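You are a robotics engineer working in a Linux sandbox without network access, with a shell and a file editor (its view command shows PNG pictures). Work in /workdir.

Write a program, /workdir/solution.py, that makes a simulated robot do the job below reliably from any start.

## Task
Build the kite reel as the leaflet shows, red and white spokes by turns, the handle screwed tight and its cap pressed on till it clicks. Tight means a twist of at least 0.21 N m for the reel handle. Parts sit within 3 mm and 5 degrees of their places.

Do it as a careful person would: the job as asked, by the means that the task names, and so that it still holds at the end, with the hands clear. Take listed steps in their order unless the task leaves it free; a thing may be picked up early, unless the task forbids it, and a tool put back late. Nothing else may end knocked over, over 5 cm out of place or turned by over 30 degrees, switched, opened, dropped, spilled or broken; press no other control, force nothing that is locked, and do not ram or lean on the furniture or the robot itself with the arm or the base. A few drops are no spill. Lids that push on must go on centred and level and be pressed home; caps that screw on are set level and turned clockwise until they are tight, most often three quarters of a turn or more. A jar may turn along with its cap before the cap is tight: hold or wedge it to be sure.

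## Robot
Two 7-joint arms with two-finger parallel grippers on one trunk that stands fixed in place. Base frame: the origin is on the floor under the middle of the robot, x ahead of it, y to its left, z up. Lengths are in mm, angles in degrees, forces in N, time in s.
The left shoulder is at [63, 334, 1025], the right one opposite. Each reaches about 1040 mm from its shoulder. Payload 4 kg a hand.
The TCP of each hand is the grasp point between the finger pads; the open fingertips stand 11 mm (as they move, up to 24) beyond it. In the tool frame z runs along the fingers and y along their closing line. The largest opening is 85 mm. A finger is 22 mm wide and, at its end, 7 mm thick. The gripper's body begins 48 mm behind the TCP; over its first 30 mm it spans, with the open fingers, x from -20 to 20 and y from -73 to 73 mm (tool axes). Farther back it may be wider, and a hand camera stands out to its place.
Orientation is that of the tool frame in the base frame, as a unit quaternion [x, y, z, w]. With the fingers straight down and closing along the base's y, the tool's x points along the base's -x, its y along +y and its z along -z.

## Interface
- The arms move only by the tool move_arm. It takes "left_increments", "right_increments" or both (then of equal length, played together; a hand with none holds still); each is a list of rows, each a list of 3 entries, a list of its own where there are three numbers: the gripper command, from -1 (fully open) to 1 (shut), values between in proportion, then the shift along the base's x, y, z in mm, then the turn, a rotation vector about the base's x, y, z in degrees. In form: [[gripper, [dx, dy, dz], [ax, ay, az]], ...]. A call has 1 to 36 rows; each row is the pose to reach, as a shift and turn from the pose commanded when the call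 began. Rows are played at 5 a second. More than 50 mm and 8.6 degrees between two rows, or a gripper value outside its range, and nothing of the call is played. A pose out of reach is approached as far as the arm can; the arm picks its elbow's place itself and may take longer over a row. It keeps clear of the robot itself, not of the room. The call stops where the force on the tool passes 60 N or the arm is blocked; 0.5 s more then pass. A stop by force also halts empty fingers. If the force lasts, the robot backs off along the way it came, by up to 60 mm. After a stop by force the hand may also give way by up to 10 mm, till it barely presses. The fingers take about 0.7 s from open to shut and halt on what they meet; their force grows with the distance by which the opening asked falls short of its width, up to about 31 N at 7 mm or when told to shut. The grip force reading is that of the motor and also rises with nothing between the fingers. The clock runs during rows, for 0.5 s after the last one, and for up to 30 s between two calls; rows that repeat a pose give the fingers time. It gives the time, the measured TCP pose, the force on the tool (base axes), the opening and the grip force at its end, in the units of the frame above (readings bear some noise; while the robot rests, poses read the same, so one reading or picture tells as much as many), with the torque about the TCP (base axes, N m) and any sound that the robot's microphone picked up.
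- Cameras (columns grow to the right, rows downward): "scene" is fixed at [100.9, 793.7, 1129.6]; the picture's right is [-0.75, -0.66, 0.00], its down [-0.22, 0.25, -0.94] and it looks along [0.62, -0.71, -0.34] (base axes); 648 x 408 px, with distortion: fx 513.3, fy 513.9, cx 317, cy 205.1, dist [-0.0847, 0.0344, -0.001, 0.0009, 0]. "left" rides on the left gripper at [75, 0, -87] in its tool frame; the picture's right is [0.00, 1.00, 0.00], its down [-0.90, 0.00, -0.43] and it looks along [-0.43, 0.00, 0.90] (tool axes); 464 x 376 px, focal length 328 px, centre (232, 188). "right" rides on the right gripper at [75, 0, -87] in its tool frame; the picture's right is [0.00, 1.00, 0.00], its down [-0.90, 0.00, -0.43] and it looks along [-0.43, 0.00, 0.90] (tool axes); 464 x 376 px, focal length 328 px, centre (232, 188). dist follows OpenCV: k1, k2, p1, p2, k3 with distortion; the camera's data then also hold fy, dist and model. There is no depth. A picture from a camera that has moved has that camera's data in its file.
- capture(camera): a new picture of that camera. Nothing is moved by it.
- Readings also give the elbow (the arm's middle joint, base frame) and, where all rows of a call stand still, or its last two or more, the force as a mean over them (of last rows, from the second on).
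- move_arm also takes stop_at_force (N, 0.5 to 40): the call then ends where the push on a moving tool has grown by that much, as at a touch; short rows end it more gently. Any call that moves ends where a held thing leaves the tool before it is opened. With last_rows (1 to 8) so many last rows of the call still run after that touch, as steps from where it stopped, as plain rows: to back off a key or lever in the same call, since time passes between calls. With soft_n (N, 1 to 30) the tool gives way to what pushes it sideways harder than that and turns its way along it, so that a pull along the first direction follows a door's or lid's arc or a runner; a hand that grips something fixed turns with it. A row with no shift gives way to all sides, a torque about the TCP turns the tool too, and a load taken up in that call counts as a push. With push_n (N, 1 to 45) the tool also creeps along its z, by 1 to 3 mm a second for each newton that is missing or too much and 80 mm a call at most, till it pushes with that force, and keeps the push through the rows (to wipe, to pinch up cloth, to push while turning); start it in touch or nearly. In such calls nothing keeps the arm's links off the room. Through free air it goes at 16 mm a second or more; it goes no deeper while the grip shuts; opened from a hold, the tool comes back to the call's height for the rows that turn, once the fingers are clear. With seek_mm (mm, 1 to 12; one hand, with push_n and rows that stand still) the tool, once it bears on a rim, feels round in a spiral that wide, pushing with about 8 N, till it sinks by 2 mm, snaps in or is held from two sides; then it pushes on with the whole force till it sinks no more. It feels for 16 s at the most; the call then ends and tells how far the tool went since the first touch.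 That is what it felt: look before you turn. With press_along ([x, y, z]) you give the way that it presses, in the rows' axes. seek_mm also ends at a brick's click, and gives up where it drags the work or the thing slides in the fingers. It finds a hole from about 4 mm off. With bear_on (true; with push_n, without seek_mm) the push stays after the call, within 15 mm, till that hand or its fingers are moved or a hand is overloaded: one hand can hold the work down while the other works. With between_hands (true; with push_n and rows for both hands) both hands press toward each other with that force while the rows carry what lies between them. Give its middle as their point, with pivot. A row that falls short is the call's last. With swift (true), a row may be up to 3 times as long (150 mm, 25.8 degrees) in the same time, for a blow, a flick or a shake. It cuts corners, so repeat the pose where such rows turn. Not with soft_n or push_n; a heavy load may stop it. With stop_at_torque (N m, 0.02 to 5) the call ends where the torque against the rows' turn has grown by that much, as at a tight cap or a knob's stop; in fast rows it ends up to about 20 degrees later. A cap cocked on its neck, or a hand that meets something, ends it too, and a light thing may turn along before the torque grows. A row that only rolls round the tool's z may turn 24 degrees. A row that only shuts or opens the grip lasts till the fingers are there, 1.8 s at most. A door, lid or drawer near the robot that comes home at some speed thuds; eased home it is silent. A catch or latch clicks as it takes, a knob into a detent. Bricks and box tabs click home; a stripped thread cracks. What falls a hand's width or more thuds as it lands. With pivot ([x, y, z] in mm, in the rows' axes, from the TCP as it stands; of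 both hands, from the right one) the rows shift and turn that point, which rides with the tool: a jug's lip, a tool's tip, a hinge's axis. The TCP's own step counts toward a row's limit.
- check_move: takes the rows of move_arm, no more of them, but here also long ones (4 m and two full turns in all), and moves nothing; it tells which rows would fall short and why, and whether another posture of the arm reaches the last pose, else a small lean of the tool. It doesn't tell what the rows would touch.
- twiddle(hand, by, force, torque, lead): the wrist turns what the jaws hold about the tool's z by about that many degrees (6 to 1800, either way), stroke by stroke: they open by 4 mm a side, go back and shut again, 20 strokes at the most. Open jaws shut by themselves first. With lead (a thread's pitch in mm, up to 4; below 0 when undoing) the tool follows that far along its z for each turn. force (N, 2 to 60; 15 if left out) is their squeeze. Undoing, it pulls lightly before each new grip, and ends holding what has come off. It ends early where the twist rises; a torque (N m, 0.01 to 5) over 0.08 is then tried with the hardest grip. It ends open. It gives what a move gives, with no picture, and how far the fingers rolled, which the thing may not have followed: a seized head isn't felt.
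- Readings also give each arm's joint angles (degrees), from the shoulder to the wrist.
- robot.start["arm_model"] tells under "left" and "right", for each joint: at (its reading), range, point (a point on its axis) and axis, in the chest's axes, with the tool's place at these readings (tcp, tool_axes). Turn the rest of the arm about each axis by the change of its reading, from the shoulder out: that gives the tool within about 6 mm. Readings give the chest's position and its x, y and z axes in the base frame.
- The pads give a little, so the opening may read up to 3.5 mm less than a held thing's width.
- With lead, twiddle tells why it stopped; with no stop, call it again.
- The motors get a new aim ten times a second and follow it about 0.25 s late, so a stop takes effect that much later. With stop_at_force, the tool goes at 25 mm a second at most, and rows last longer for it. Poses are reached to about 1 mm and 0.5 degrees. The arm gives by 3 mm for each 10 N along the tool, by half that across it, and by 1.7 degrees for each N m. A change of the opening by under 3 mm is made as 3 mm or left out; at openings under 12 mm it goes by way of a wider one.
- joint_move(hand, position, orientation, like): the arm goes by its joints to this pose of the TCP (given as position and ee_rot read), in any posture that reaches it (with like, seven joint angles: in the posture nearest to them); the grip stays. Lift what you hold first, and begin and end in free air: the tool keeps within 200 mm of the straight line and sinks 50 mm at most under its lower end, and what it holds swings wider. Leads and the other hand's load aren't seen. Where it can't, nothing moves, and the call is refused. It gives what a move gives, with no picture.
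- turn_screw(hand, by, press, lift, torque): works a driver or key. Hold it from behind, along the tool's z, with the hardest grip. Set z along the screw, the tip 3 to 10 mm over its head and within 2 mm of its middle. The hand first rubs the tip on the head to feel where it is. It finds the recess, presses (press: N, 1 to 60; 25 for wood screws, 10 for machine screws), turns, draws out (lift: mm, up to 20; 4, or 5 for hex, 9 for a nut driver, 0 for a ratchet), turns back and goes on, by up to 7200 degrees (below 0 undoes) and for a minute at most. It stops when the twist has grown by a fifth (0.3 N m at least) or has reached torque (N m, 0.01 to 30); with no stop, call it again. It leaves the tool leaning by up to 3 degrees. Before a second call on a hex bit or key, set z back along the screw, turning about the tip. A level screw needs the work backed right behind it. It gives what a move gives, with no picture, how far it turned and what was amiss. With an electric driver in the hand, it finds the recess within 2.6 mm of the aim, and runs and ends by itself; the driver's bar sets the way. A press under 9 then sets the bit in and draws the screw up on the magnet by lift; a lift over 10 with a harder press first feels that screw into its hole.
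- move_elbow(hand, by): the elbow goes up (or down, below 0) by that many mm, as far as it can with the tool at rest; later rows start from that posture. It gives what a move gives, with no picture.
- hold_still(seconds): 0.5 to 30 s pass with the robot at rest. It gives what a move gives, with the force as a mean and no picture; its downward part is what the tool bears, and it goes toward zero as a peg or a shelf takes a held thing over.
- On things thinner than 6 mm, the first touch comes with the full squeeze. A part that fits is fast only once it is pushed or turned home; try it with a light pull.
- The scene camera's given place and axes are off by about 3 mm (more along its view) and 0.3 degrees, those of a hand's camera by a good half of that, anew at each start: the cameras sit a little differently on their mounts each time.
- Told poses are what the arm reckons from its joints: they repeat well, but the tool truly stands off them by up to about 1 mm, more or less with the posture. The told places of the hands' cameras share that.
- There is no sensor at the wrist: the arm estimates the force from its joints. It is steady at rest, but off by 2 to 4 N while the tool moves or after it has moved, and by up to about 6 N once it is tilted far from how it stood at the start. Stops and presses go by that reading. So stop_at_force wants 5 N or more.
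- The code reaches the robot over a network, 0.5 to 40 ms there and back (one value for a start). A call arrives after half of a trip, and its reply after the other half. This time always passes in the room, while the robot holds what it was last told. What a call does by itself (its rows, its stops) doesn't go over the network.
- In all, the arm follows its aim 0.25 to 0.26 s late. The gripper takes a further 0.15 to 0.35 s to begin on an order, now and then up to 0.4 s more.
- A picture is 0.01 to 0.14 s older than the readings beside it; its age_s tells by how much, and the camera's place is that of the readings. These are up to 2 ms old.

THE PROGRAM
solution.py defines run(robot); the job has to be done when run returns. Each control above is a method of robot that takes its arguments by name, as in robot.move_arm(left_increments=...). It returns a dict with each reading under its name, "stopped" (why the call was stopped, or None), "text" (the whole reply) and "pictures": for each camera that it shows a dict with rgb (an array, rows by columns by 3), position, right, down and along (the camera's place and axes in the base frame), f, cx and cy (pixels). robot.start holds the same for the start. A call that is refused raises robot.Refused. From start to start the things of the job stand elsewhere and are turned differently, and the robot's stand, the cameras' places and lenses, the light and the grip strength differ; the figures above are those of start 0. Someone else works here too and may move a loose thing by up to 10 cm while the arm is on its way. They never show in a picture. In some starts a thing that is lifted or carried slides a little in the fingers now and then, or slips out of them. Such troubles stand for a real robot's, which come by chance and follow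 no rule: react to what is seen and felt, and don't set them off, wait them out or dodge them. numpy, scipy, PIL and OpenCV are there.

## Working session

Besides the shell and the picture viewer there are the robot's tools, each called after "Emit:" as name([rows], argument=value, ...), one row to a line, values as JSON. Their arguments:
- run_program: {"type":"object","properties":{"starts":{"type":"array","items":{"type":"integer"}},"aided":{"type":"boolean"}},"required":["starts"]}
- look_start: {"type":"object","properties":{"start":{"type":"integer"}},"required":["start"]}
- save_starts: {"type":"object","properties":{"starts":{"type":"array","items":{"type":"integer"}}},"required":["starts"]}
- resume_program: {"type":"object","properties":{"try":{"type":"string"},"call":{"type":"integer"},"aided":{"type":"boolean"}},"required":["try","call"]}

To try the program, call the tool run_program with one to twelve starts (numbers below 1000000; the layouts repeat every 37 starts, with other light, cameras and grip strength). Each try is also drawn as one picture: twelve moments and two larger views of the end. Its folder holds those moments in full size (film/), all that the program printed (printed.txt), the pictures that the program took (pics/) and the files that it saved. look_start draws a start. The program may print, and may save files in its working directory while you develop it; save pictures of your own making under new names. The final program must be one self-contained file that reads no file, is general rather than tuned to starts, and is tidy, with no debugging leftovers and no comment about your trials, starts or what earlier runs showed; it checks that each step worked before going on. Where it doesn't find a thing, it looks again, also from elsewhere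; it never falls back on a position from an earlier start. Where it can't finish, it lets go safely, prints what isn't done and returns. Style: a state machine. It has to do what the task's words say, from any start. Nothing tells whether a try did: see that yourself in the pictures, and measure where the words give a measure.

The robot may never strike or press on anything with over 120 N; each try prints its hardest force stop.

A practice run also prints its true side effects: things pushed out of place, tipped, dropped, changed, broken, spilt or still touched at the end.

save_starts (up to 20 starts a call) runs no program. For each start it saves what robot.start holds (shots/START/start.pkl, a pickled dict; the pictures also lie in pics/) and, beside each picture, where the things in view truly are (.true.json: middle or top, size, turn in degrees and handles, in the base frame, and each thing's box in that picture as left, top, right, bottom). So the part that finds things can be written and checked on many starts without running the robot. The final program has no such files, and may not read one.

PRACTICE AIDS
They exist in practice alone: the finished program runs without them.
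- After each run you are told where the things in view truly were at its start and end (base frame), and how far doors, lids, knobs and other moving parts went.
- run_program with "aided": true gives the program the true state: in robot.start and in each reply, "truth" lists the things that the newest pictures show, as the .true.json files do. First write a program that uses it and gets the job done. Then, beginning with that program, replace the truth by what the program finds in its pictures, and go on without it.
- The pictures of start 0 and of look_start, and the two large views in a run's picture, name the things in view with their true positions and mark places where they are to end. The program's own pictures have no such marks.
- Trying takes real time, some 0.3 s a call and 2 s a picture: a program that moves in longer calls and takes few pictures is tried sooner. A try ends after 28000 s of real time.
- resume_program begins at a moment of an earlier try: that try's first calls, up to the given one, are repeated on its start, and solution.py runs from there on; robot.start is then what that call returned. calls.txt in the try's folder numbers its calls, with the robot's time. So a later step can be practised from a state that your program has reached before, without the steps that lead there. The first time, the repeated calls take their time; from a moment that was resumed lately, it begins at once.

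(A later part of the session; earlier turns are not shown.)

View /workdir/v/m1.png

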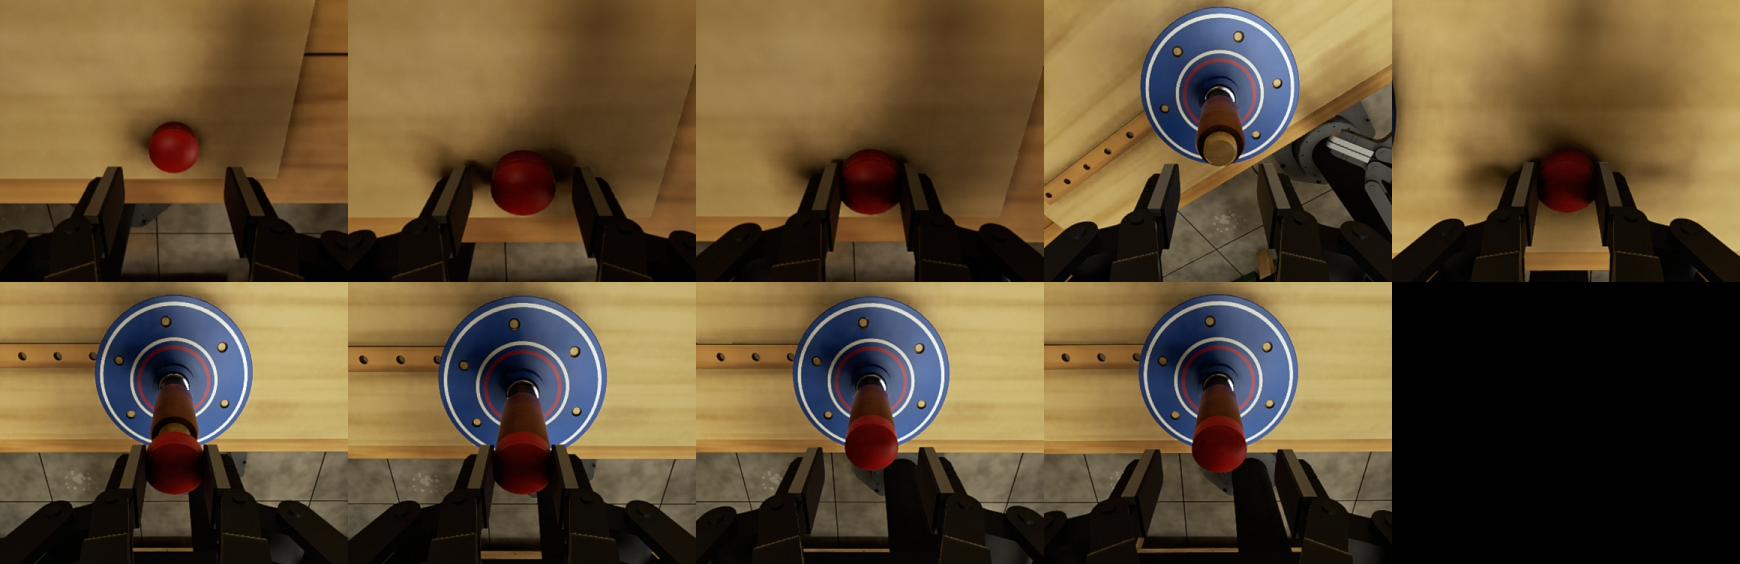

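```bash
cd /workdir; ls; cat base.py; cat geo.py; cat tab2.py; cat last.sh; cat mont.py; ls runs shots | head -80
```

```text
base.py
exp.py
geo.py
last.sh
mont.py
pics
runs
shots
solution.py
start0
t.py
tab.py
tab2.py
v
import numpy as np, pickle, json
from scipy.spatial.transform import Rotation as Rot
np.set_printoptions(precision=2,suppress=True,linewidth=200)
DOWN=Rot.from_quat([0,1,0,0])
def Rz(a): return Rot.from_euler('z',a,degrees=True)
def ori(yaw,tilt=0):
    # yaw: direction in which the camera stands off; tilt: fingers swing toward that direction
    return Rz(yaw)*Rot.from_euler('y',-tilt,degrees=True)*Rz(180)*DOWN
class A:
    def __init__(s,robot):
        s.r=robot; s.last=dict(robot.start); s.g={'left':-1,'right':-1}; s.truth={}
        s.note(robot.start)
    def note(s,r):
        if 'left_position' in r: s.last=r
        if r.get('truth'): s.T=r['truth']
        return r
    def pose(s,h): return np.array(s.last[h+'_position'],float),Rot.from_quat(s.last[h+'_ee_rot'])
    def rows(s,h,p,R=None,g=None,step=45,rv=None):
        p0,R0=s.pose(h)
        if R is None:R=R0
        if g is None:g=s.g[h]
        p=np.array(p,float)
        if rv is None: rv=(R*R0.inv()).as_rotvec(degrees=True)
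        rv=np.array(rv,float)
        n=max(1,int(np.ceil(max(np.linalg.norm(p-p0)/step,np.linalg.norm(rv)/8))))
        return [[g,list((p-p0)*(i+1)/n),list(rv*(i+1)/n)] for i in range(n)]
    def raw(s,h,rows,v=False,**kw):
        r=s.note(s.r.move_arm(**{h+'_increments':rows},**kw)); s.g[h]=rows[-1][0]
        extra=[l for l in r['text'].split('\n') if not l.startswith(('left_','right_','chest','clock','left joints','right joints'))]
        print(f"{r['clock']:.1f}",h,r[h+'_position'],'F',r[h+'_ft_force'],'T',r[h+'_wrist_torque'],'gap',r[h+'_finger_gap'],r[h+'_gripper_force'],*([r[h+'_joint angles']] if v else []),*extra)
        return r
    def go(s,h,p,R=None,g=None,step=45,rv=None,v=False,**kw):
        r=s.raw(h,s.rows(h,p,R,g,step,rv),v=v,**kw)
        if not kw and np.linalg.norm(s.pose(h)[0]-p)>8: raise RuntimeError('short')
        return r
    def cap(s,h):
        return s.note(s.r.capture(camera=h))
    def look(s,h,pt,dist,tilt,yaw=0):
        R=ori(yaw,tilt); M=R.as_matrix()
        al=M@np.array([-0.43,0,0.9]); al/=np.linalg.norm(al)
        p=np.array(pt)-al*dist-M@np.array([75,0,-87])
        s.go(h,p,R,v=True); return s.cap(h)
    def home(s):
        for h,p,like in (('left',[520,400,1040],[-10,35,0,75,0,70,0]),('right',[520,-300,1040],[-10,35,0,75,0,70,0])):
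            r=s.note(s.r.joint_move(hand=h,position=p,orientation=list(ori(0).as_quat()),like=like))
            print(r['clock'],r[h+'_position'],r[h+'_joint angles'],r[h+'_elbow'],r['stopped'])
    def fine(s,h,p,R=None,tol=.4,n=5):
        for i in range(n):
            s.go(h,p,R)
            if np.linalg.norm((s.pose(h)[0]-p)[:2])<tol: break
    def grip(s,h,gap):
        g=1 if gap<=0 else 1-2*gap/85.3
        return s.raw(h,[[g,[0,0,0],[0,0,0]]]*2)
    def rel(s,h,d,n=1,rv=(0,0,0),hold=0,**kw):
        rows=[[s.g[h],list(np.array(d,float)*(i+1)/n),list(np.array(rv,float)*(i+1)/n)] for i in range(n)]
        return s.raw(h,rows+[rows[-1]]*hold,**kw)
    def tr(s,*names):
        s.cap('scene')
        for t in s.T:
            if any(n in t['name'] for n in names): print('   T',t['name'],t['centre'],t['yaw'],t['tilt'],t['foot_top_z'])
    def get(s,name,near=None):
        s.cap('scene')
        L=[t for t in s.T if name in t['name']]
        if near is not None: L.sort(key=lambda t:np.linalg.norm(np.array(t['centre'][:2])-near[:2]))
        return L[0]
def u(a): return np.array([np.cos(np.radians(a)),np.sin(np.radians(a))])
import numpy as np, cv2, pickle, json
np.set_printoptions(precision=2,suppress=True,linewidth=200)
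def load(f):
    p=json.load(open(f[:-4]+'.json')); p['rgb']=cv2.imread(f)[:,:,::-1].copy()
    for k in('position','right','down','along'): p[k]=np.array(p[k],float)
    return p
def ray(p,u,v):
    x=(u-p['cx'])/p['f']; y=(v-p['cy'])/p.get('fy',p['f'])
    d=np.array(p['along'])+x*np.array(p['right'])+y*np.array(p['down'])
    return np.array(p['position'],float),d/np.linalg.norm(d)
def onz(p,u,v,z):
    o,d=ray(p,u,v); return o+d*(z-o[2])/d[2]
def proj(p,X):
    d=np.asarray(X,float)-p['position']; z=d@p['along']
    return np.stack([p['cx']-.5+p['f']*(d@p['right'])/z,p['cy']-.5+p['f']*(d@p['down'])/z],-1)
def rect(p,c,half,res,e1=(0,-1,0),e2=(-1,0,0)):
    t=np.arange(-half,half+1e-6,res); a,b=np.meshgrid(t,t)
    X=np.array(c,float)+a[...,None]*np.array(e1)+b[...,None]*np.array(e2)
    uv=proj(p,X).astype(np.float32)
    return cv2.remap(p['rgb'],uv[...,0],uv[...,1],cv2.INTER_CUBIC)
def grid(im,half,res,step=10):
    im=im.copy(); n=im.shape[0]
    for k in range(-int(half//step),int(half//step)+1):
        q=int(round((k*step+half)/res))
        if 0<=q<n:
            im[q,::3]=(0,255,0) if k else (255,0,255); im[::3,q]=(0,255,0) if k else (255,0,255)
    return im
def save(f,ims,cols=None):
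    cols=cols or len(ims)
    h=max(i.shape[0] for i in ims); w=max(i.shape[1] for i in ims)
    M=np.zeros(((len(ims)+cols-1)//cols*h,cols*w,3),np.uint8)
    for k,i in enumerate(ims): M[(k//cols)*h:(k//cols)*h+i.shape[0],(k%cols)*w:(k%cols)*w+i.shape[1]]=i
    cv2.imwrite(f,M[:,:,::-1])
import json,sys,glob,pickle,os
def things(s):
    T={}
    for c in ['scene','left','right']:
        try: d=json.load(open(f'shots/{s}/pics/000_{c}.true.json'))
        except: continue
        for t in d['things']:
            k=(t['name'],tuple(t['centre']))
            if k not in T: T[k]=t
    return list(T.values())
if __name__=='__main__':
  S=sorted(int(x) for x in os.listdir('shots'))
  for n in ['reel parts board','reel disc with axle','drilled reel disc','reel hub','ball bearing','brass collar','reel handle','handle cap']:
    print('==',n)
    o=[]
    for s in S:
        for t in things(s):
            if t['name']==n: o.append(f"{s}:{[int(x) for x in t['centre']]} y{t['yaw']:.0f} t{t['tilt']}")
    print(' | '.join(o))
  for s in S:
    sp=sorted([(t['centre'][1],t['name'][0],t['centre'][0],t['tilt']) for t in things(s) if 'spoke' in t['name']])
    d=pickle.load(open(f'shots/{s}/start.pkl','rb'))
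    print(s,''.join(x[1] for x in sp),sp[0],sp[-1],d['left_position'],d['right_position'],d['left_ee_rot'], set(t['name'] for t in things(s))-{'reel parts board','reel disc with axle','drilled reel disc','reel hub','ball bearing','brass collar','reel handle','handle cap','red spoke','white spoke'})
D=$(ls -d /workdir/runs/* | tail -1); echo $D; cat $D/printed.txt | cut -c1-${1:-330}
import sys,cv2,numpy as np
def mont(files,cols,out,scale=1.0):
    ims=[cv2.imread(f) for f in files]
    h=max(i.shape[0] for i in ims); w=max(i.shape[1] for i in ims)
    rows=(len(ims)+cols-1)//cols
    M=np.zeros((rows*h,cols*w,3),np.uint8)
    for k,i in enumerate(ims):
        M[(k//cols)*h:(k//cols)*h+i.shape[0],(k%cols)*w:(k%cols)*w+i.shape[1]]=i
    if scale!=1: M=cv2.resize(M,None,fx=scale,fy=scale,interpolation=cv2.INTER_AREA if scale<1 else cv2.INTER_CUBIC)
    cv2.imwrite(out,M)
if __name__=='__main__':
    mont(sys.argv[4:],int(sys.argv[2]),sys.argv[1],float(sys.argv[3]))
runs:
003_start0
004_start0
005_start0
006_start0
007_start0
008_start0
009_start0
010_start0
011_start0
012_start0
013_start0
014_start0
015_start0
016_start0
017_start0
018_start0

shots:
0
1
10
11
12
13
14
15
16
17
18
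19
2
20
21
22
23
24
25
26
27
28
29
3
30
31
32
33
34
35
36
37
38
4
46
5
6
7
8
9
```

View /workdir/start0/pics/000_scene.png

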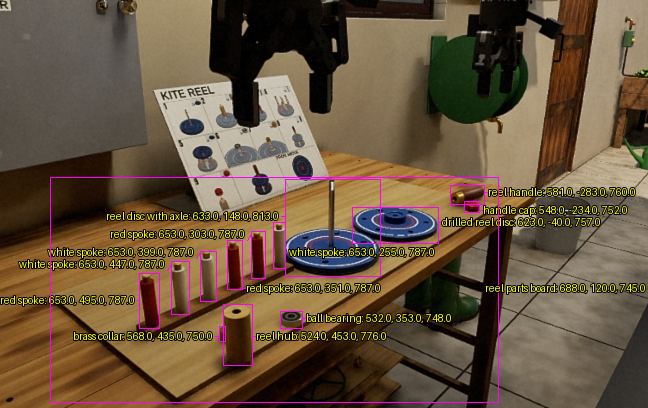

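```bash
cd /workdir; ls runs/006_start0/pics | head -60; cat runs/006_start0/calls.txt | head -50; cat shots/0/pics/000_scene.true.json | head -c 2500; python3 tab2.py | cut -c1-1500
```

```text
000_left.json
000_left.png
000_right.json
000_right.png
000_scene.json
000_scene.png
006_left.json
006_left.png
008_left.json
008_left.png
011_left.json
011_left.png
013_left.json
013_left.png
015_left.json
015_left.png
019_left.json
019_left.png
021_left.json
021_left.png
023_left.json
023_left.png
027_left.json
027_left.png
029_left.json
029_left.png
033_right.json
033_right.png
036_right.json
036_right.png
038_right.json
038_right.png
040_right.json
040_right.png
044_right.json
044_right.png
046_right.json
046_right.png
1 7.9 s joint_move
2 16.1 s joint_move
3 17.6 s move_arm
4 17.6 s capture
5 19.8 s move_arm
6 19.8 s capture
7 21.2 s move_arm
8 21.2 s capture
9 22.8 s move_arm
10 22.8 s capture
11 23.5 s move_arm
12 23.6 s capture
13 25.0 s move_arm
14 26.4 s move_arm
15 26.4 s capture
16 28.0 s move_arm
17 28.0 s capture
18 30.4 s move_arm
19 30.5 s capture
20 32.3 s move_arm
21 34.3 s move_arm
22 34.3 s capture
23 35.7 s move_arm
24 35.7 s capture
25 37.5 s move_arm
26 40.2 s move_arm
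27 40.2 s capture
28 42.9 s move_arm
29 42.9 s capture
30 46.0 s move_arm
31 46.0 s capture
32 47.4 s move_arm
33 47.4 s capture
34 49.1 s move_arm
35 51.0 s move_arm
36 51.0 s capture
37 52.8 s move_arm
38 52.8 s capture
39 54.9 s move_arm
{"time_s": 0.0, "things": [{"name": "reel disc with axle", "centre": [633.0, 148.0, 813.0], "size": [170.0, 170.0, 137.0], "yaw": 1.0, "tilt": 0, "foot_top_z": [744.0, 881.0], "box": [285, 179, 380, 276]}, {"name": "reel hub", "centre": [524.0, 453.0, 776.0], "size": [30.0, 30.0, 65.0], "yaw": 42.0, "tilt": 0, "foot_top_z": [744.0, 809.0], "box": [223, 304, 252, 365]}, {"name": "drilled reel disc", "centre": [623.0, -40.0, 757.0], "size": [167.0, 167.0, 26.0], "yaw": -88.0, "tilt": 0, "foot_top_z": [744.0, 770.0], "box": [352, 207, 438, 243]}, {"name": "ball bearing", "centre": [532.0, 353.0, 748.0], "size": [29.0, 29.0, 9.0], "yaw": 68.0, "tilt": 0, "foot_top_z": [744.0, 753.0], "box": [280, 311, 302, 328]}, {"name": "brass collar", "centre": [568.0, 435.0, 750.0], "size": [20.0, 20.0, 12.0], "yaw": -90.0, "tilt": 0, "foot_top_z": [744.0, 756.0], "box": [219, 326, 225, 341]}, {"name": "red spoke", "centre": [653.0, 495.0, 787.0], "size": [18.0, 18.0, 85.0], "yaw": -90.0, "tilt": 0, "foot_top_z": [744.0, 829.0], "box": [139, 273, 159, 328]}, {"name": "white spoke", "centre": [653.0, 447.0, 787.0], "size": [18.0, 18.0, 85.0], "yaw": -90.0, "tilt": 0, "foot_top_z": [744.0, 829.0], "box": [171, 261, 189, 314]}, {"name": "red spoke", "centre": [653.0, 303.0, 787.0], "size": [18.0, 18.0, 85.0], "yaw": -90.0, "tilt": 0, "foot_top_z": [744.0, 829.0], "box": [251, 231, 265, 278]}, {"name": "white spoke", "centre": [653.0, 399.0, 787.0], "size": [18.0, 18.0, 85.0], "yaw": -90.0, "tilt": 0, "foot_top_z": [744.0, 829.0], "box": [200, 251, 216, 301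]}, {"name": "red spoke", "centre": [653.0, 351.0, 787.0], "size": [18.0, 18.0, 85.0], "yaw": -90.0, "tilt": 0, "foot_top_z": [744.0, 829.0], "box": [227, 240, 242, 289]}, {"name": "white spoke", "centre": [653.0, 255.0, 787.0], "size": [18.0, 18.0, 85.0], "yaw": -90.0, "tilt": 0, "foot_top_z": [744.0, 829.0], "box": [273, 222, 285, 268]}, {"name": "reel handle", "centre": [581.0, -283.0, 760.0], "size": [32.0, 32.0, 99.0], "yaw": 90.0, "tilt": 90, "foot_top_z": [744.0, 776.0], "box": [450, 185, 484, 204]}, {"name": "handle cap", "centre": [548.0, -234.0, 752.0], "size": [32.0, 32.0, 17.0], "yaw": -179.0, "tilt": 0, "foot_top_z": [744.0, 761.0], "box": [464, 201, 479, 212]}, {"name": "reel parts board", "centre": [688.0, 120.0, 745.0], "size": [860.0, 340.0, 19.0], "yaw": -90.0, "tilt": 0, "foot_top_z": [735.0, 754.0], "box": [50, 177, 498, 402]}]}== reel parts board
0:[688, 120, 745] y-90 t0 | 2:[688, 121, 745] y-88 t0 | 4:[697, 116, 745] y-89 t0 | 5:[695, 114, 745] y-89 t0 | 6:[685, 119, 745] y-91 t0 | 8:[688, 120, 745] y-90 t0 | 9:[680, 116, 745] y-90 t0 | 11:[689, 113, 745] y-92 t0 | 12:[688, 70, 745] y-90 t0 | 13:[683, 112, 745] y-90 t0 | 14:[679, 116, 745] y-90 t0 | 15:[701, 214, 745] y-89 t0 | 16:[688, 170, 745] y-90 t0 | 17:[688, 120, 745] y-90 t0 | 18:[688, 70, 745] y-90 t0 | 19:[694, 121, 745] y-90 t0 | 20:[682, 112, 745] y-89 t0 | 21:[693, 162, 745] y-91 t0 | 22:[688, 120, 745] y-90 t0 | 24:[686, 63, 745] y-90 t0 | 26:[688, 70, 745] y-90 t0 | 27:[686, 115, 745] y-89 t0 | 28:[699, 58, 745] y-90 t0 | 29:[688, 120, 745] y-90 t0 | 30:[688, 120, 745] y-90 t0 | 31:[687, 120, 745] y-92 t0 | 32:[688, 120, 745] y-90 t0 | 34:[688, 120, 745] y-90 t0 | 35:[688, 120, 745] y-90 t0 | 36:[688, 120, 745] y-90 t0 | 37:[688, 120, 745] y-90 t0 | 38:[688, 118, 745] y-90 t0 | 46:[680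, 116, 745] y-90 t0
== reel disc with axle
0:[633, 148, 813] y1 t0 | 1:[638, 118, 813] y-90 t0 | 2:[638, 119, 813] y-88 t0 | 3:[638, 120, 813] y-90 t0 | 4:[647, 115, 813] y-89 t0 | 5:[645, 113, 813] y-89 t0 | 6:[696, 121, 813] y-91 t0 | 7:[638, 120, 813] y-90 t0 | 8:[638, 120, 813] y-90 t0 | 9:[630, 116, 813] y-90 t0 | 10:[632, 109, 813] y-89 t0 | 11:[639, 114, 813] y-92 t0 | 12:[638, 70, 813] y-90 t0 | 13:[633, 112, 813] y-90 t0 | 14:[629, 117, 813] y-90 t0 | 15:[683, 228, 813] y-95 t0 | 16:[638, 170, 813] y-90 t0 | 17:[638, 120, 813] y-90 t0 | 18:[638, 70, 813] y-90 t0 | 19:[644, 121, 813] y-90 t0 | 20:[638, 130, 813] y-176 t0 | 21:[643, 163, 813] y-91 t0 | 22:[707, 136, 813] y87 t0 | 23:[651, 222, 813] y-14 t0 | 24:[636, 63, 813] y-90 t0 | 25:[698, 175, 813] y93 t0 | 26:[638, 70, 813] y-90 t0 | 27:[636, 114, 813] y-89 t0 | 28:[673, 83, 813] y180 t0 | 29:[638, 120, 813] y-90 t0 | 30:[736, 129, 813] y-3 t0 | 31:[637, 122, 813] y-92 t0 | 32:[638, 120, 813] y-90 t0 | 33:[702, 109, 813] y-157 t0 | 34:[638, 120, 813] y-90 t0 | 35:[699, 144, 813] y-178 t0 | 36:[638, 120, 813] y-90 t0 | 37:[633, 148, 813] y1 t0 | 38:[638, 118, 813] y-90 t0 | 46:[630, 116, 813] y-90 t0
== drilled reel disc
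0:[623, -40, 757] y-88 t0 | 1:[703, -100, 757] y-94 t0 | 2:[639, -86, 757] y-71 t0 | 3:[743, -116, 757] y161 t0 | 4:[725, -108, 757] y-143 t0 | 5:[613, -88, 757] y-173 t0 | 6:[590, -98, 757] y1 t0 | 7:[578, -105, 757] y72 t0 | 8:[633, -85, 757] y-73 t0 | 9:[568, -97, 757] y87 t0 | 10:[697, -127, 757] y-96 t0 | 11:[698, -263, 757] y-92 t0 | 12:[663, -115, 757] y-3 t0 | 13:[604, -97, 757] y100 t0 | 14:[694, -112, 757] y13 t0 | 15:[619, 5, 757] y-173 t0 | 16:[596, -84, 757] y-13 t0 | 17:[633, -85, 757] y-73 t0 | 18:[684, -124, 757] y-87 t0 | 19:[737, -111, 757] y-166 t0 | 20:[748, -121, 757] y-58 t0 | 21:[635, -42, 757] y-74 t0 | 22:[624, -78, 757] y-20 t0 | 23:[673, 3, 757] y90 t0 | 24:[631, -142, 757] y-73 t0 | 25:[594, -47, 757] y10 t0 | 26:[591, -168, 757] y-91 t0 | 27:[634, -91, 757] y-72 t0 | 28:[680, -136, 757] y-63 t0 | 29:[633, -85, 757] y-73 t0 | 30:[712, -98, 757] y-126 t0 | 31:[571, -105, 757] y-50 t0 | 32:[633, -85, 757] y-73 t0 | 33:[683, -131, 757] y-91 t0 | 34:[709, -82, 757] y166 t0 | 35:[623, -104, 757] y-10 t0 | 36:[685, -129, 757] y92 t0 | 37:[623, -40, 757] y-88 t0 | 38:[703, -100, 757] y-94 t0 | 46:[568, -98, 757] y87 t0
== reel hub
0:[524, 453, 776] y42 t0 | 1:[529, 249, 776] y-34 t0 | 2:[524, 256, 776] y62 t0 | 3:[521, 255, 776] y-47 t0 | 4:[744, 340, 776] y-130 t0 | 5:[726, 386, 776] y53 t0 | 6:[550, 214, 776] y20 t0 | 7:[597, 244, 776] y-107 t0 | 8:[731, 453, 776] y7 t0 | 9:[590, 591, 750] y92 t90 | 10:[578, 290, 776] y-135 t0 | 11:[568, 243, 776] y-115 t0 | 12:[721, 422, 776] y76 t0 | 13:[548, 325, 776] y-35 t0 | 14:[746, 567, 767] y58 t0 | 15:[695, 664, 767] y91 t0 | 16:[525, 318, 776] y83 t0 | 17:[719, 411, 776] y-154 t0 | 18:[579, 260, 776] y-49 t0 | 19:[507, 61, 767] y-167 t0 | 20:[514, 150, 776] y147 t0 | 21:[732, 489, 776] y110 t0 | 22:[579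, 65, 776] y50 t0 | 23:[611, 541, 776] y34 t0 | 24:[564, 204, 776] y119 t0 | 25:[747, 558, 776] y180 t0 | 26:[742, 379, 776] y25 t0 | 27:[574, 238, 776] y-144 t0 | 28:[541, 148, 776] y-61 t0 | 29:[722, 341, 776] y114 t0 | 30:[724, 433, 776] y21 t0 | 31:[526, 320, 776] y15 t0 | 32:[738, 293, 776] y44 t0 | 33:[706, 306, 776] y35 t0 | 34:[531, 333, 776] y-95 t0 | 35:[692, 318, 776] y0 t0 | 36:[531, 281, 776] y0 t0 | 37:[524, 453, 776] y42 t0 | 38:[529, 249, 776] y-34 t0 | 46:[590, 591, 750] y91 t90
== ball bearing
0:[532, 353, 748] y68 t0 | 1:[615, 415, 748] y161 t0 | 2:[547, 388, 748] y101 t0 | 3:[534, 337, 748] y167 t0 | 4:[555, 344, 748] y-46 t0 | 5:[530, 389, 748] y76 t0 | 6:[612, 385, 748] y81 t0 | 7:[592, 337, 748] y-35 t0 | 8:[583, 392, 748] y-90 t0 | 9:[531, 351, 748] y-41 t0 | 10:[590, 383, 748] y2 t0 | 11:[601, 343, 748] y7 t0 | 12:[537, 367, 748] y145 t0 | 13:[605, 379, 748] y85 t0 | 14:[601, 377, 748] y-41 t0 | 15:[593, 448, 748] y29 t0 | 16:[605, 424, 748] y-79 t0 | 17:[543, 388, 748] y-117 t0 | 18:[550, 346, 748] y-62 t0 | 19:[574, 361, 748] y-90 t0 | 20:[558, 350, 748] y-89 t0 | 21:[566, 413, 748] y-41 t0 | 22:[549, 350, 748] y-136 t0 | 23:[532, 463, 748] y-130 t0 | 24:[532, 311, 748] y44 t0 | 25:[546, 453, 748] y-98 t0 | 26:[561, 298, 748] y100 t0 | 27:[571, 349, 748] y-159 t0 | 28:[599, 295, 748] y-19 t0 | 29:[609, 385, 748] y-30 t0 | 30:[600, 340, 748] y178 t0 | 31:[605, 363, 748] y-34 t0 | 32:[542, 357, 748] y-4 t0 | 33:[595, 423, 748] y-116 t0 | 34:[581, 364, 748] y-176 t0 | 35:[567, 337, 748] y-150 t0 | 36:[553, 336, 748] y17 t0 | 37:[532, 353, 748] y68 t0 | 38:[615, 416, 748] y161 t0 | 46:[531, 351, 748] y-41 t0
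== brass collar
0:[568, 435, 750] y-90 t0 | 1:[551, 363, 750] y-103 t0 | 2:[560, 432, 750] y-88 t0 | 3:[582, 382, 750] y-146 t0 | 4:[574, 430, 750] y-89 t0 | 5:[606, 427, 750] y148 t0 | 6:[617, 433, 750] y-171 t0 | 7:[575, 400, 750] y166 t0 | 8:[530, 413, 750] y-166 t0 | 9:[583, 422, 750] y-25 t0 | 10:[558, 423, 750] y-89 t0 | 11:[561, 402, 750] y74 t0 | 12:[604, 381, 750] y75 t0 | 13:[557, 399, 750] y35 t0 | 14:[538, 345, 750] y-59 t0 | 15:[588, 493, 750] y130 t0 | 16:[589, 470, 750] y87 t0 | 17:[610, 389, 750] y-180 t0 | 18:[617, 335, 750] y-157 t0 | 19:[594, 414, 750] y-93 t0 | 20:[557, 425, 750] y-89 t0 | 21:[554, 467, 750] y76 t0 | 22:[528, 397, 750] y-100 t0 | 23:[568, 535, 750] y-90 t0 | 24:[609, 351, 750] y-72 t0 | 25:[595, 448, 750] y58 t0 | 26:[538, 357, 750] y-56 t0 | 27:[565, 405, 750] y173 t0 | 28:[580, 374, 750] y-90 t0 | 29:[551, 379, 750] y1 t0 | 30:[531, 410, 750] y179 t0 | 31:[558, 430, 750] y132 t0 | 32:[594, 405, 750] y-54 t0 | 33:[547, 413, 750] y-107 t0 | 34:[547, 432, 750] y-168 t0 | 35:[608, 432, 750] y79 t0 | 36:[598, 380, 750] y82 t0 | 37:[568, 435, 750] y-90 t0 | 38:[551, 363, 750] y-103 t0 | 46:[583, 422, 750] y-25 t0
== reel handle
0:[581, -283, 760] y90 t90 | 1:[695, -271, 760] y47 t90 | 2:[669, -317, 759] y-86 t76 | 3:[721, -268, 760] y159 t90 | 4:[617, -276, 760] y125 t90 | 5:[750, -261, 760] y-179 t90 | 6:[643, -264, 760] y-17 t90 | 7:[638, -251, 760] y56 t90 | 8:[704, -306, 760] y46 t91 | 9:[691, -263, 760] y-155 t90 | 10:[618, -282, 760] y-94 t90 | 11:[565, -371, 751] y82 t90 | 12:[681, -310, 760] y-162 t90 | 13:[611, -255, 760] y-171 t90 | 14:[684, -263, 760] y-100 t90 | 15:[751, -12, 760] y-112 t90 | 16:[658, -327, 751] y93 t90 | 17:[671, -250, 760] y-1 t90 | 18:[582, -372, 758] y-90 t102 | 19:[724, -292, 760] y-145 t90 | 20:[676, -314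, 760] y81 t90 | 21:[598, -253, 760] y-170 t90 | 22:[658, -249, 760] y86 t90 | 23:[631, -226, 750] y-88 t90 | 24:[737, -308, 760] y-101 t90 | 25:[728, -230, 760] y76 t90 | 26:[649, -304, 760] y-123 t90 | 27:[605, -309, 760] y-145 t90 | 28:[715, -364, 760] y118 t90 | 29:[650, -351, 751] y-62 t90 | 30:[606, -294, 760] y50 t90 | 31:[635, -273, 760] y-168 t90 | 32:[624, -231, 760] y-157 t90 | 33:[661, -269, 760] y97 t90 | 34:[617, -244, 760] y-144 t90 | 35:[689, -443, 751] y-85 t90 | 36:[682, -278, 760] y157 t90 | 37:[581, -284, 760] y90 t90 | 38:[695, -270, 760] y47 t90 | 46:[691, -263, 760] y-155 t90
== handle cap
0:[548, -234, 752] y-179 t0 | 1:[626, -301, 752] y87 t0 | 2:[560, -271, 752] y-158 t0 | 3:[624, -288, 752] y-57 t0 | 4:[575, -220, 752] y-89 t0 | 5:[620, -328, 749] y-145 t23 | 6:[526, -305, 752] y-158 t0 | 7:[588, -243, 752] y-166 t0 | 8:[523, -227, 752] y98 t0 | 9:[585, -313, 752] y81 t0 | 10:[508, -299, 749] y-134 t24 | 11:[549, -259, 752] y35 t0 | 12:[610, -275, 752] y-75 t0 | 13:[515, -303, 752] y-19 t0 | 14:[621, -311, 752] y66 t0 | 15:[594, -141, 752] y-123 t0 | 16:[603, -226, 752] y-156 t0 | 17:[608, -289, 752] y-78 t0 | 18:[532, -260, 752] y82 t0 | 19:[608, -282, 752] y-128 t0 | 20:[584, -143, 752] y-11 t0 | 21:[543, -193, 752] y-96 t0 | 22:[538, -269, 752] y87 t0 | 23:[553, -158, 752] y-157 t0 | 24:[538, -332, 752] y-145 t0 | 25:[612, -243, 752] y127 t0 | 26:[570, -357, 752] y168 t0 | 27:[587, -249, 752] y-92 t0 | 28:[559, -316, 752] y41 t0 | 29:[527, -275, 752] y77 t0 | 30:[519, -247, 752] y18 t0 | 31:[527, -288, 752] y-134 t0 | 32:[553, -306, 752] y175 t0 | 33:[546, -286, 752] y-121 t0 | 34:[534, -251, 752] y-71 t0 | 35:[575, -271, 752] y-171 t0 | 36:[613, -279, 752] y-123 t0 | 37:[548, -234, 752] y-179 t0 | 38:[626, -301, 752] y87 t0 | 46:[585, -313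, 752] y81 t0
0 wrrwwr (255.0, 'w', 653.0, 0) (495.0, 'r', 653.0, 0) [429.2, 456.9, 1060.3] [454.9, -68.3, 1029.7] [0.0, 1.0, 0.0, 0.0] set()
1 wrrwwr (253.0, 'w', 654.0, 0) (493.0, 'r', 656.0, 0) [547.3, 502.8, 986.0] [452.0, -84.6, 1075.2] [0.001, 1.0, 0.0, 0.0] set()
2 wrrwwr (255.0, 'w', 650.0, 0) (494.0, 'r', 644.0, 0) [519.8, 401.9, 1032.3] [375.8, -23.0, 1038.8] [0.001, 1.0, 0.0, 0.001] set()
3 wrrwwr (255.0, 'w', 653.0, 0) (495.0, 'r', 653.0, 0) [506.8, 499.3, 1016.3] [451.2, -85.2, 1080.8] [0.0, 1.0, 0.0, 0.0] set()
4 wrrwwr (251.0, 'w', 661.0, 0) (491.0, 'r', 658.0, 0) [491.5, 471.6, 1040.1] [376.1, -7.4, 1008.9] [0.001, 1.0, 0.0, 0.0] set()
5 wrrwwr (249.0, 'w', 657.0, 0) (488.0, 'r', 654.0, 0) [496.5, 332.2, 986.6] [375.0, -33.3, 1092.3] [0.001, 1.0, 0.001, 0.001] set()
6 wrrwwr (255.0, 'w', 653.0, 0) (495.0, 'r', 658.0, 0) [506.8, 369.4, 1026.2] [376.0, -10.8, 1061.2] [0.0, 1.0, 0.0, 0.0] set()
7 wrrwwr (255.0, 'w', 653.0, 0) (495.0, 'r', 653.0, 0) [520.3, 519.1, 1023.1] [374.9, -28.1, 1026.6] [-0.003, 1.0, -0.003, 0.001] set()
8 wrrwwr (255.0, 'w', 653.0, 0) (495.0, 'r', 653.0, 0) [545.1, 452.0, 984.2] [458.1, -41.7, 993.7] [0.0, 1.0, 0.0, 0.0] set()
9 wrrwwr (251.0, 'w', 645.0, 0) (491.0, 'r', 647.0, 0) [449.1, 307.2, 1070.9] [374.2, -37.1, 1036.0] [-0.002, 1.0, 0.0, 0.001] set()
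10 wrrwwr (245.0, 'w', 645.0, 0) (485.0, 'r', 642.0, 0) [459.8, 426.9, 1044.0] [373.6, -45.8, 1055.7] [0.0, 1.0, 0.0, 0.0] set()
11 wrrwwr (249.0, 'w', 658.0, 0) (489.0, 'r', 666.0, 0) [481.8, 409.0, 1019.0] [375.6, -29.5, 1011.8] [0.0, 1.0, 0.0, 0.0] set()
12 wrrwwr (205.0, 'w', 653.0, 0) (445.0, 'r', 653.0, 0) [523.0, 320.8, 1029.7] [374.9, -32.3, 1068.6] [0.001, 1.0, 0.0, 0.0] set()
13 wrrwwr (247.0, 'w', 650.0, 0) (487.0, 'r', 651.0, 0) [478.1, 405.9, 1003.4] [375.6, -20.0, 1036.3] [0.0, 1.0, 0.0, 0.0] set()
14 wrrwwr (252.0, 'w', 645.0, 0) (492.0, 'r', 646.0, 0) [533.4, 410.8, 1004.2] [375.6, -25.2, 1012.7] [-0.001, 1.0, 0.0, 0.0] set()
15 wrrwwr (348.0, 'w', 665.0, 0) (588.0, 'r', 662.0, 0) [478.8, 437.5, 1085.0] [459.0, -28.2, 986.3] [0.0, 1.0, 0.001, 0.001] set()
16 wrrwwr (305.0, 'w', 653.0, 0) (545.0, 'r', 653.0, 0) [532.8, 442.5, 1010.2] [376.6, -8.6, 1026.6] [0.0, 1.0, 0.0, 0.0] set()
17 wrrwwr (255.0, 'w', 653.0, 0) (495.0, 'r', 653.0, 0) [555.2, 378.2, 997.2] [374.3, -36.6, 1053.1] [0.0, 1.0, 0.0, 0.0] set()
18 wrrwwr (205.0, 'w', 653.0, 0) (445.0, 'r', 653.0, 0) [490.5, 317.5, 1008.5] [445.2, -113.7, 1090.0] [0.0, 1.0, 0.0, 0.002] set()
19 wrrwwr (256.0, 'w', 659.0, 0) (496.0, 'r', 659.0, 0) [499.2, 371.6, 1062.9] [374.0, -43.1, 1020.8] [0.0, 1.0, 0.0, 0.0] set()
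20 wrrwwr (247.0, 'w', 645.0, 0) (487.0, 'r', 641.0, 0) [492.2, 450.8, 1001.7] [374.3, -29.5, 1026.7] [0.001, 1.0, 0.0, 0.0] set()
21 wrrwwr (297.0, 'w', 659.0, 0) (537.0, 'r', 662.0, 0) [486.7, 395.4, 1060.5] [374.8, -31.3, 1054.2] [0.001, 1.0, 0.0, 0.001] set()
22 wrrwwr (255.0, 'w', 653.0, 0) (495.0, 'r', 653.0, 0) [477.3, 381.4, 1042.6] [373.8, -41.0, 1031.0] [0.001, 1.0, 0.001, 0.0] set()
23 wrrwwr (355.0, 'w', 653.0, 0) (595.0, 'r', 653.0, 0) [502.1, 560.0, 1038.1] [375.9, -13.0, 1048.6] [0.001, 1.0, 0.0, 0.0] set()
24 wrrwwr (198.0, 'w', 652.0, 0) (438.0, 'r', 652.0, 0) [532.1, 332.5, 1001.2] [373.9, -41.6, 1036.8] [-0.001, 1.0, 0.001, 0.001] set()
25 wrrwwr (296.0, 'w', 654.0, 0) (536.0, 'r', 656.0, 0) [490.3, 390.4, 1084.6] [376.2, 3.2, 1074.0] [0.001, 1.0, 0.0, 0.0] set()
26 wrrwwr (205.0, 'w', 653.0, 0) (445.0, 'r', 653.0, 0) [501.5, 312.1, 1000.6] [444.1, -117.5, 1075.8] [0.001, 1.0, 0.0, 0.0] set()
27 wrrwwr (249.0, 'w', 649.0, 0) (489.0, 'r', 645.0, 0) [497.0, 382.8, 1038.8] [374.1, -37.7, 1075.2] [0.0, 1.0, 0.0, 0.001] set()
28 wrrwwr (193.0, 'w', 664.0, 0) (433.0, 'r', 665.0, 0) [459.0, 291.7, 1027.1] [454.2, -70.5, 1082.0] [0.0, 1.0, 0.0, 0.001] set()
29 wrrwwr (255.0, 'w', 653.0, 0) (495.0, 'r', 653.0, 0) [471.3, 393.8, 1014.9] [374.8, -26.3, 1090.9] [0.001, 1.0, 0.0, 0.001] set()
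30 wrrwwr (255.0, 'w', 653.0, 0) (495.0, 'r', 653.0, 0) [477.2, 407.0, 1022.2] [376.3, -18.1, 990.4] [0.0, 1.0, 0.0, 0.001] set()
31 wrrwwr (256.0, 'w', 656.0, 0) (496.0, 'r', 664.0, 0) [468.0, 409.8, 1017.0] [534.8, -92.9, 1019.7] [-0.001, 1.0, 0.001, 0.001] set()
32 wrrwwr (255.0, 'w', 653.0, 0) (495.0, 'r', 653.0, 0) [566.4, 379.5, 1008.3] [376.3, -10.6, 1056.2] [0.0, 1.0, 0.0, 0.001] set()
33 wrrwwr (247.0, 'w', 649.0, 0) (487.0, 'r', 647.0, 0) [424.4, 339.2, 1096.1] [375.0, -32.0, 1077.1] [0.0, 1.0, -0.001, 0.002] set()
34 wrrwwr (255.0, 'w', 653.0, 0) (495.0, 'r', 653.0, 0) [487.7, 383.0, 987.9] [376.2, -13.3, 1005.4] [0.0, 1.0, 0.0, 0.0] set()
35 wrrwwr (255.0, 'w', 653.0, 0) (495.0, 'r', 653.0, 0) [448.4, 431.9, 1034.4] [454.6, -70.5, 1014.5] [0.002, 1.0, 0.001, 0.001] set()
36 wrrwwr (255.0, 'w', 653.0, 0) (495.0, 'r', 653.0, 0) [461.8, 424.3, 1094.6] [452.7, -80.3, 1050.8] [0.002, 1.0, 0.0, 0.001] set()
37 wrrwwr (255.0, 'w', 653.0, 0) (495.0, 'r', 653.0, 0) [508.8, 366.8, 1055.6] [452.8, -77.9, 1048.5] [0.001, 1.0, -0.001, 0.001] set()
38 wrrwwr (253.0, 'w', 654.0, 0) (493.0, 'r', 656.0, 0) [495.5, 462.8, 1020.4] [533.6, -102.1, 1003.9] [0.001, 1.0, 0.0, 0.001] set()
46 wrrwwr (251.0, 'w', 645.0, 0) (491.0, 'r', 647.0, 0) [449.2, 412.7, 1030.4] [450.1, -94.7, 1028.7] [0.001, 1.0, 0.0, 0.0] set()
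```

```bash
cd /workdir; P=runs/006_start0/pics; python3 mont.py v/m.png 4 0.8 $P/006_left.png $P/008_left.png $P/011_left.png $P/013_left.png $P/015_left.png $P/019_left.png $P/021_left.png $P/023_left.png $P/033_right.png $P/036_right.png $P/038_right.png $P/040_right.png; cat $P/006_left.json
```

```text
{"position": [731.3, 520.8, 1152.5], "right": [-0.0054, -1.0, 0.0006], "down": [-0.9999, 0.0054, 0.0108], "along": [-0.0108, -0.0005, -0.9999], "f": 327.7, "cx": 232.0, "cy": 188.0, "age_s": 0.035}
```

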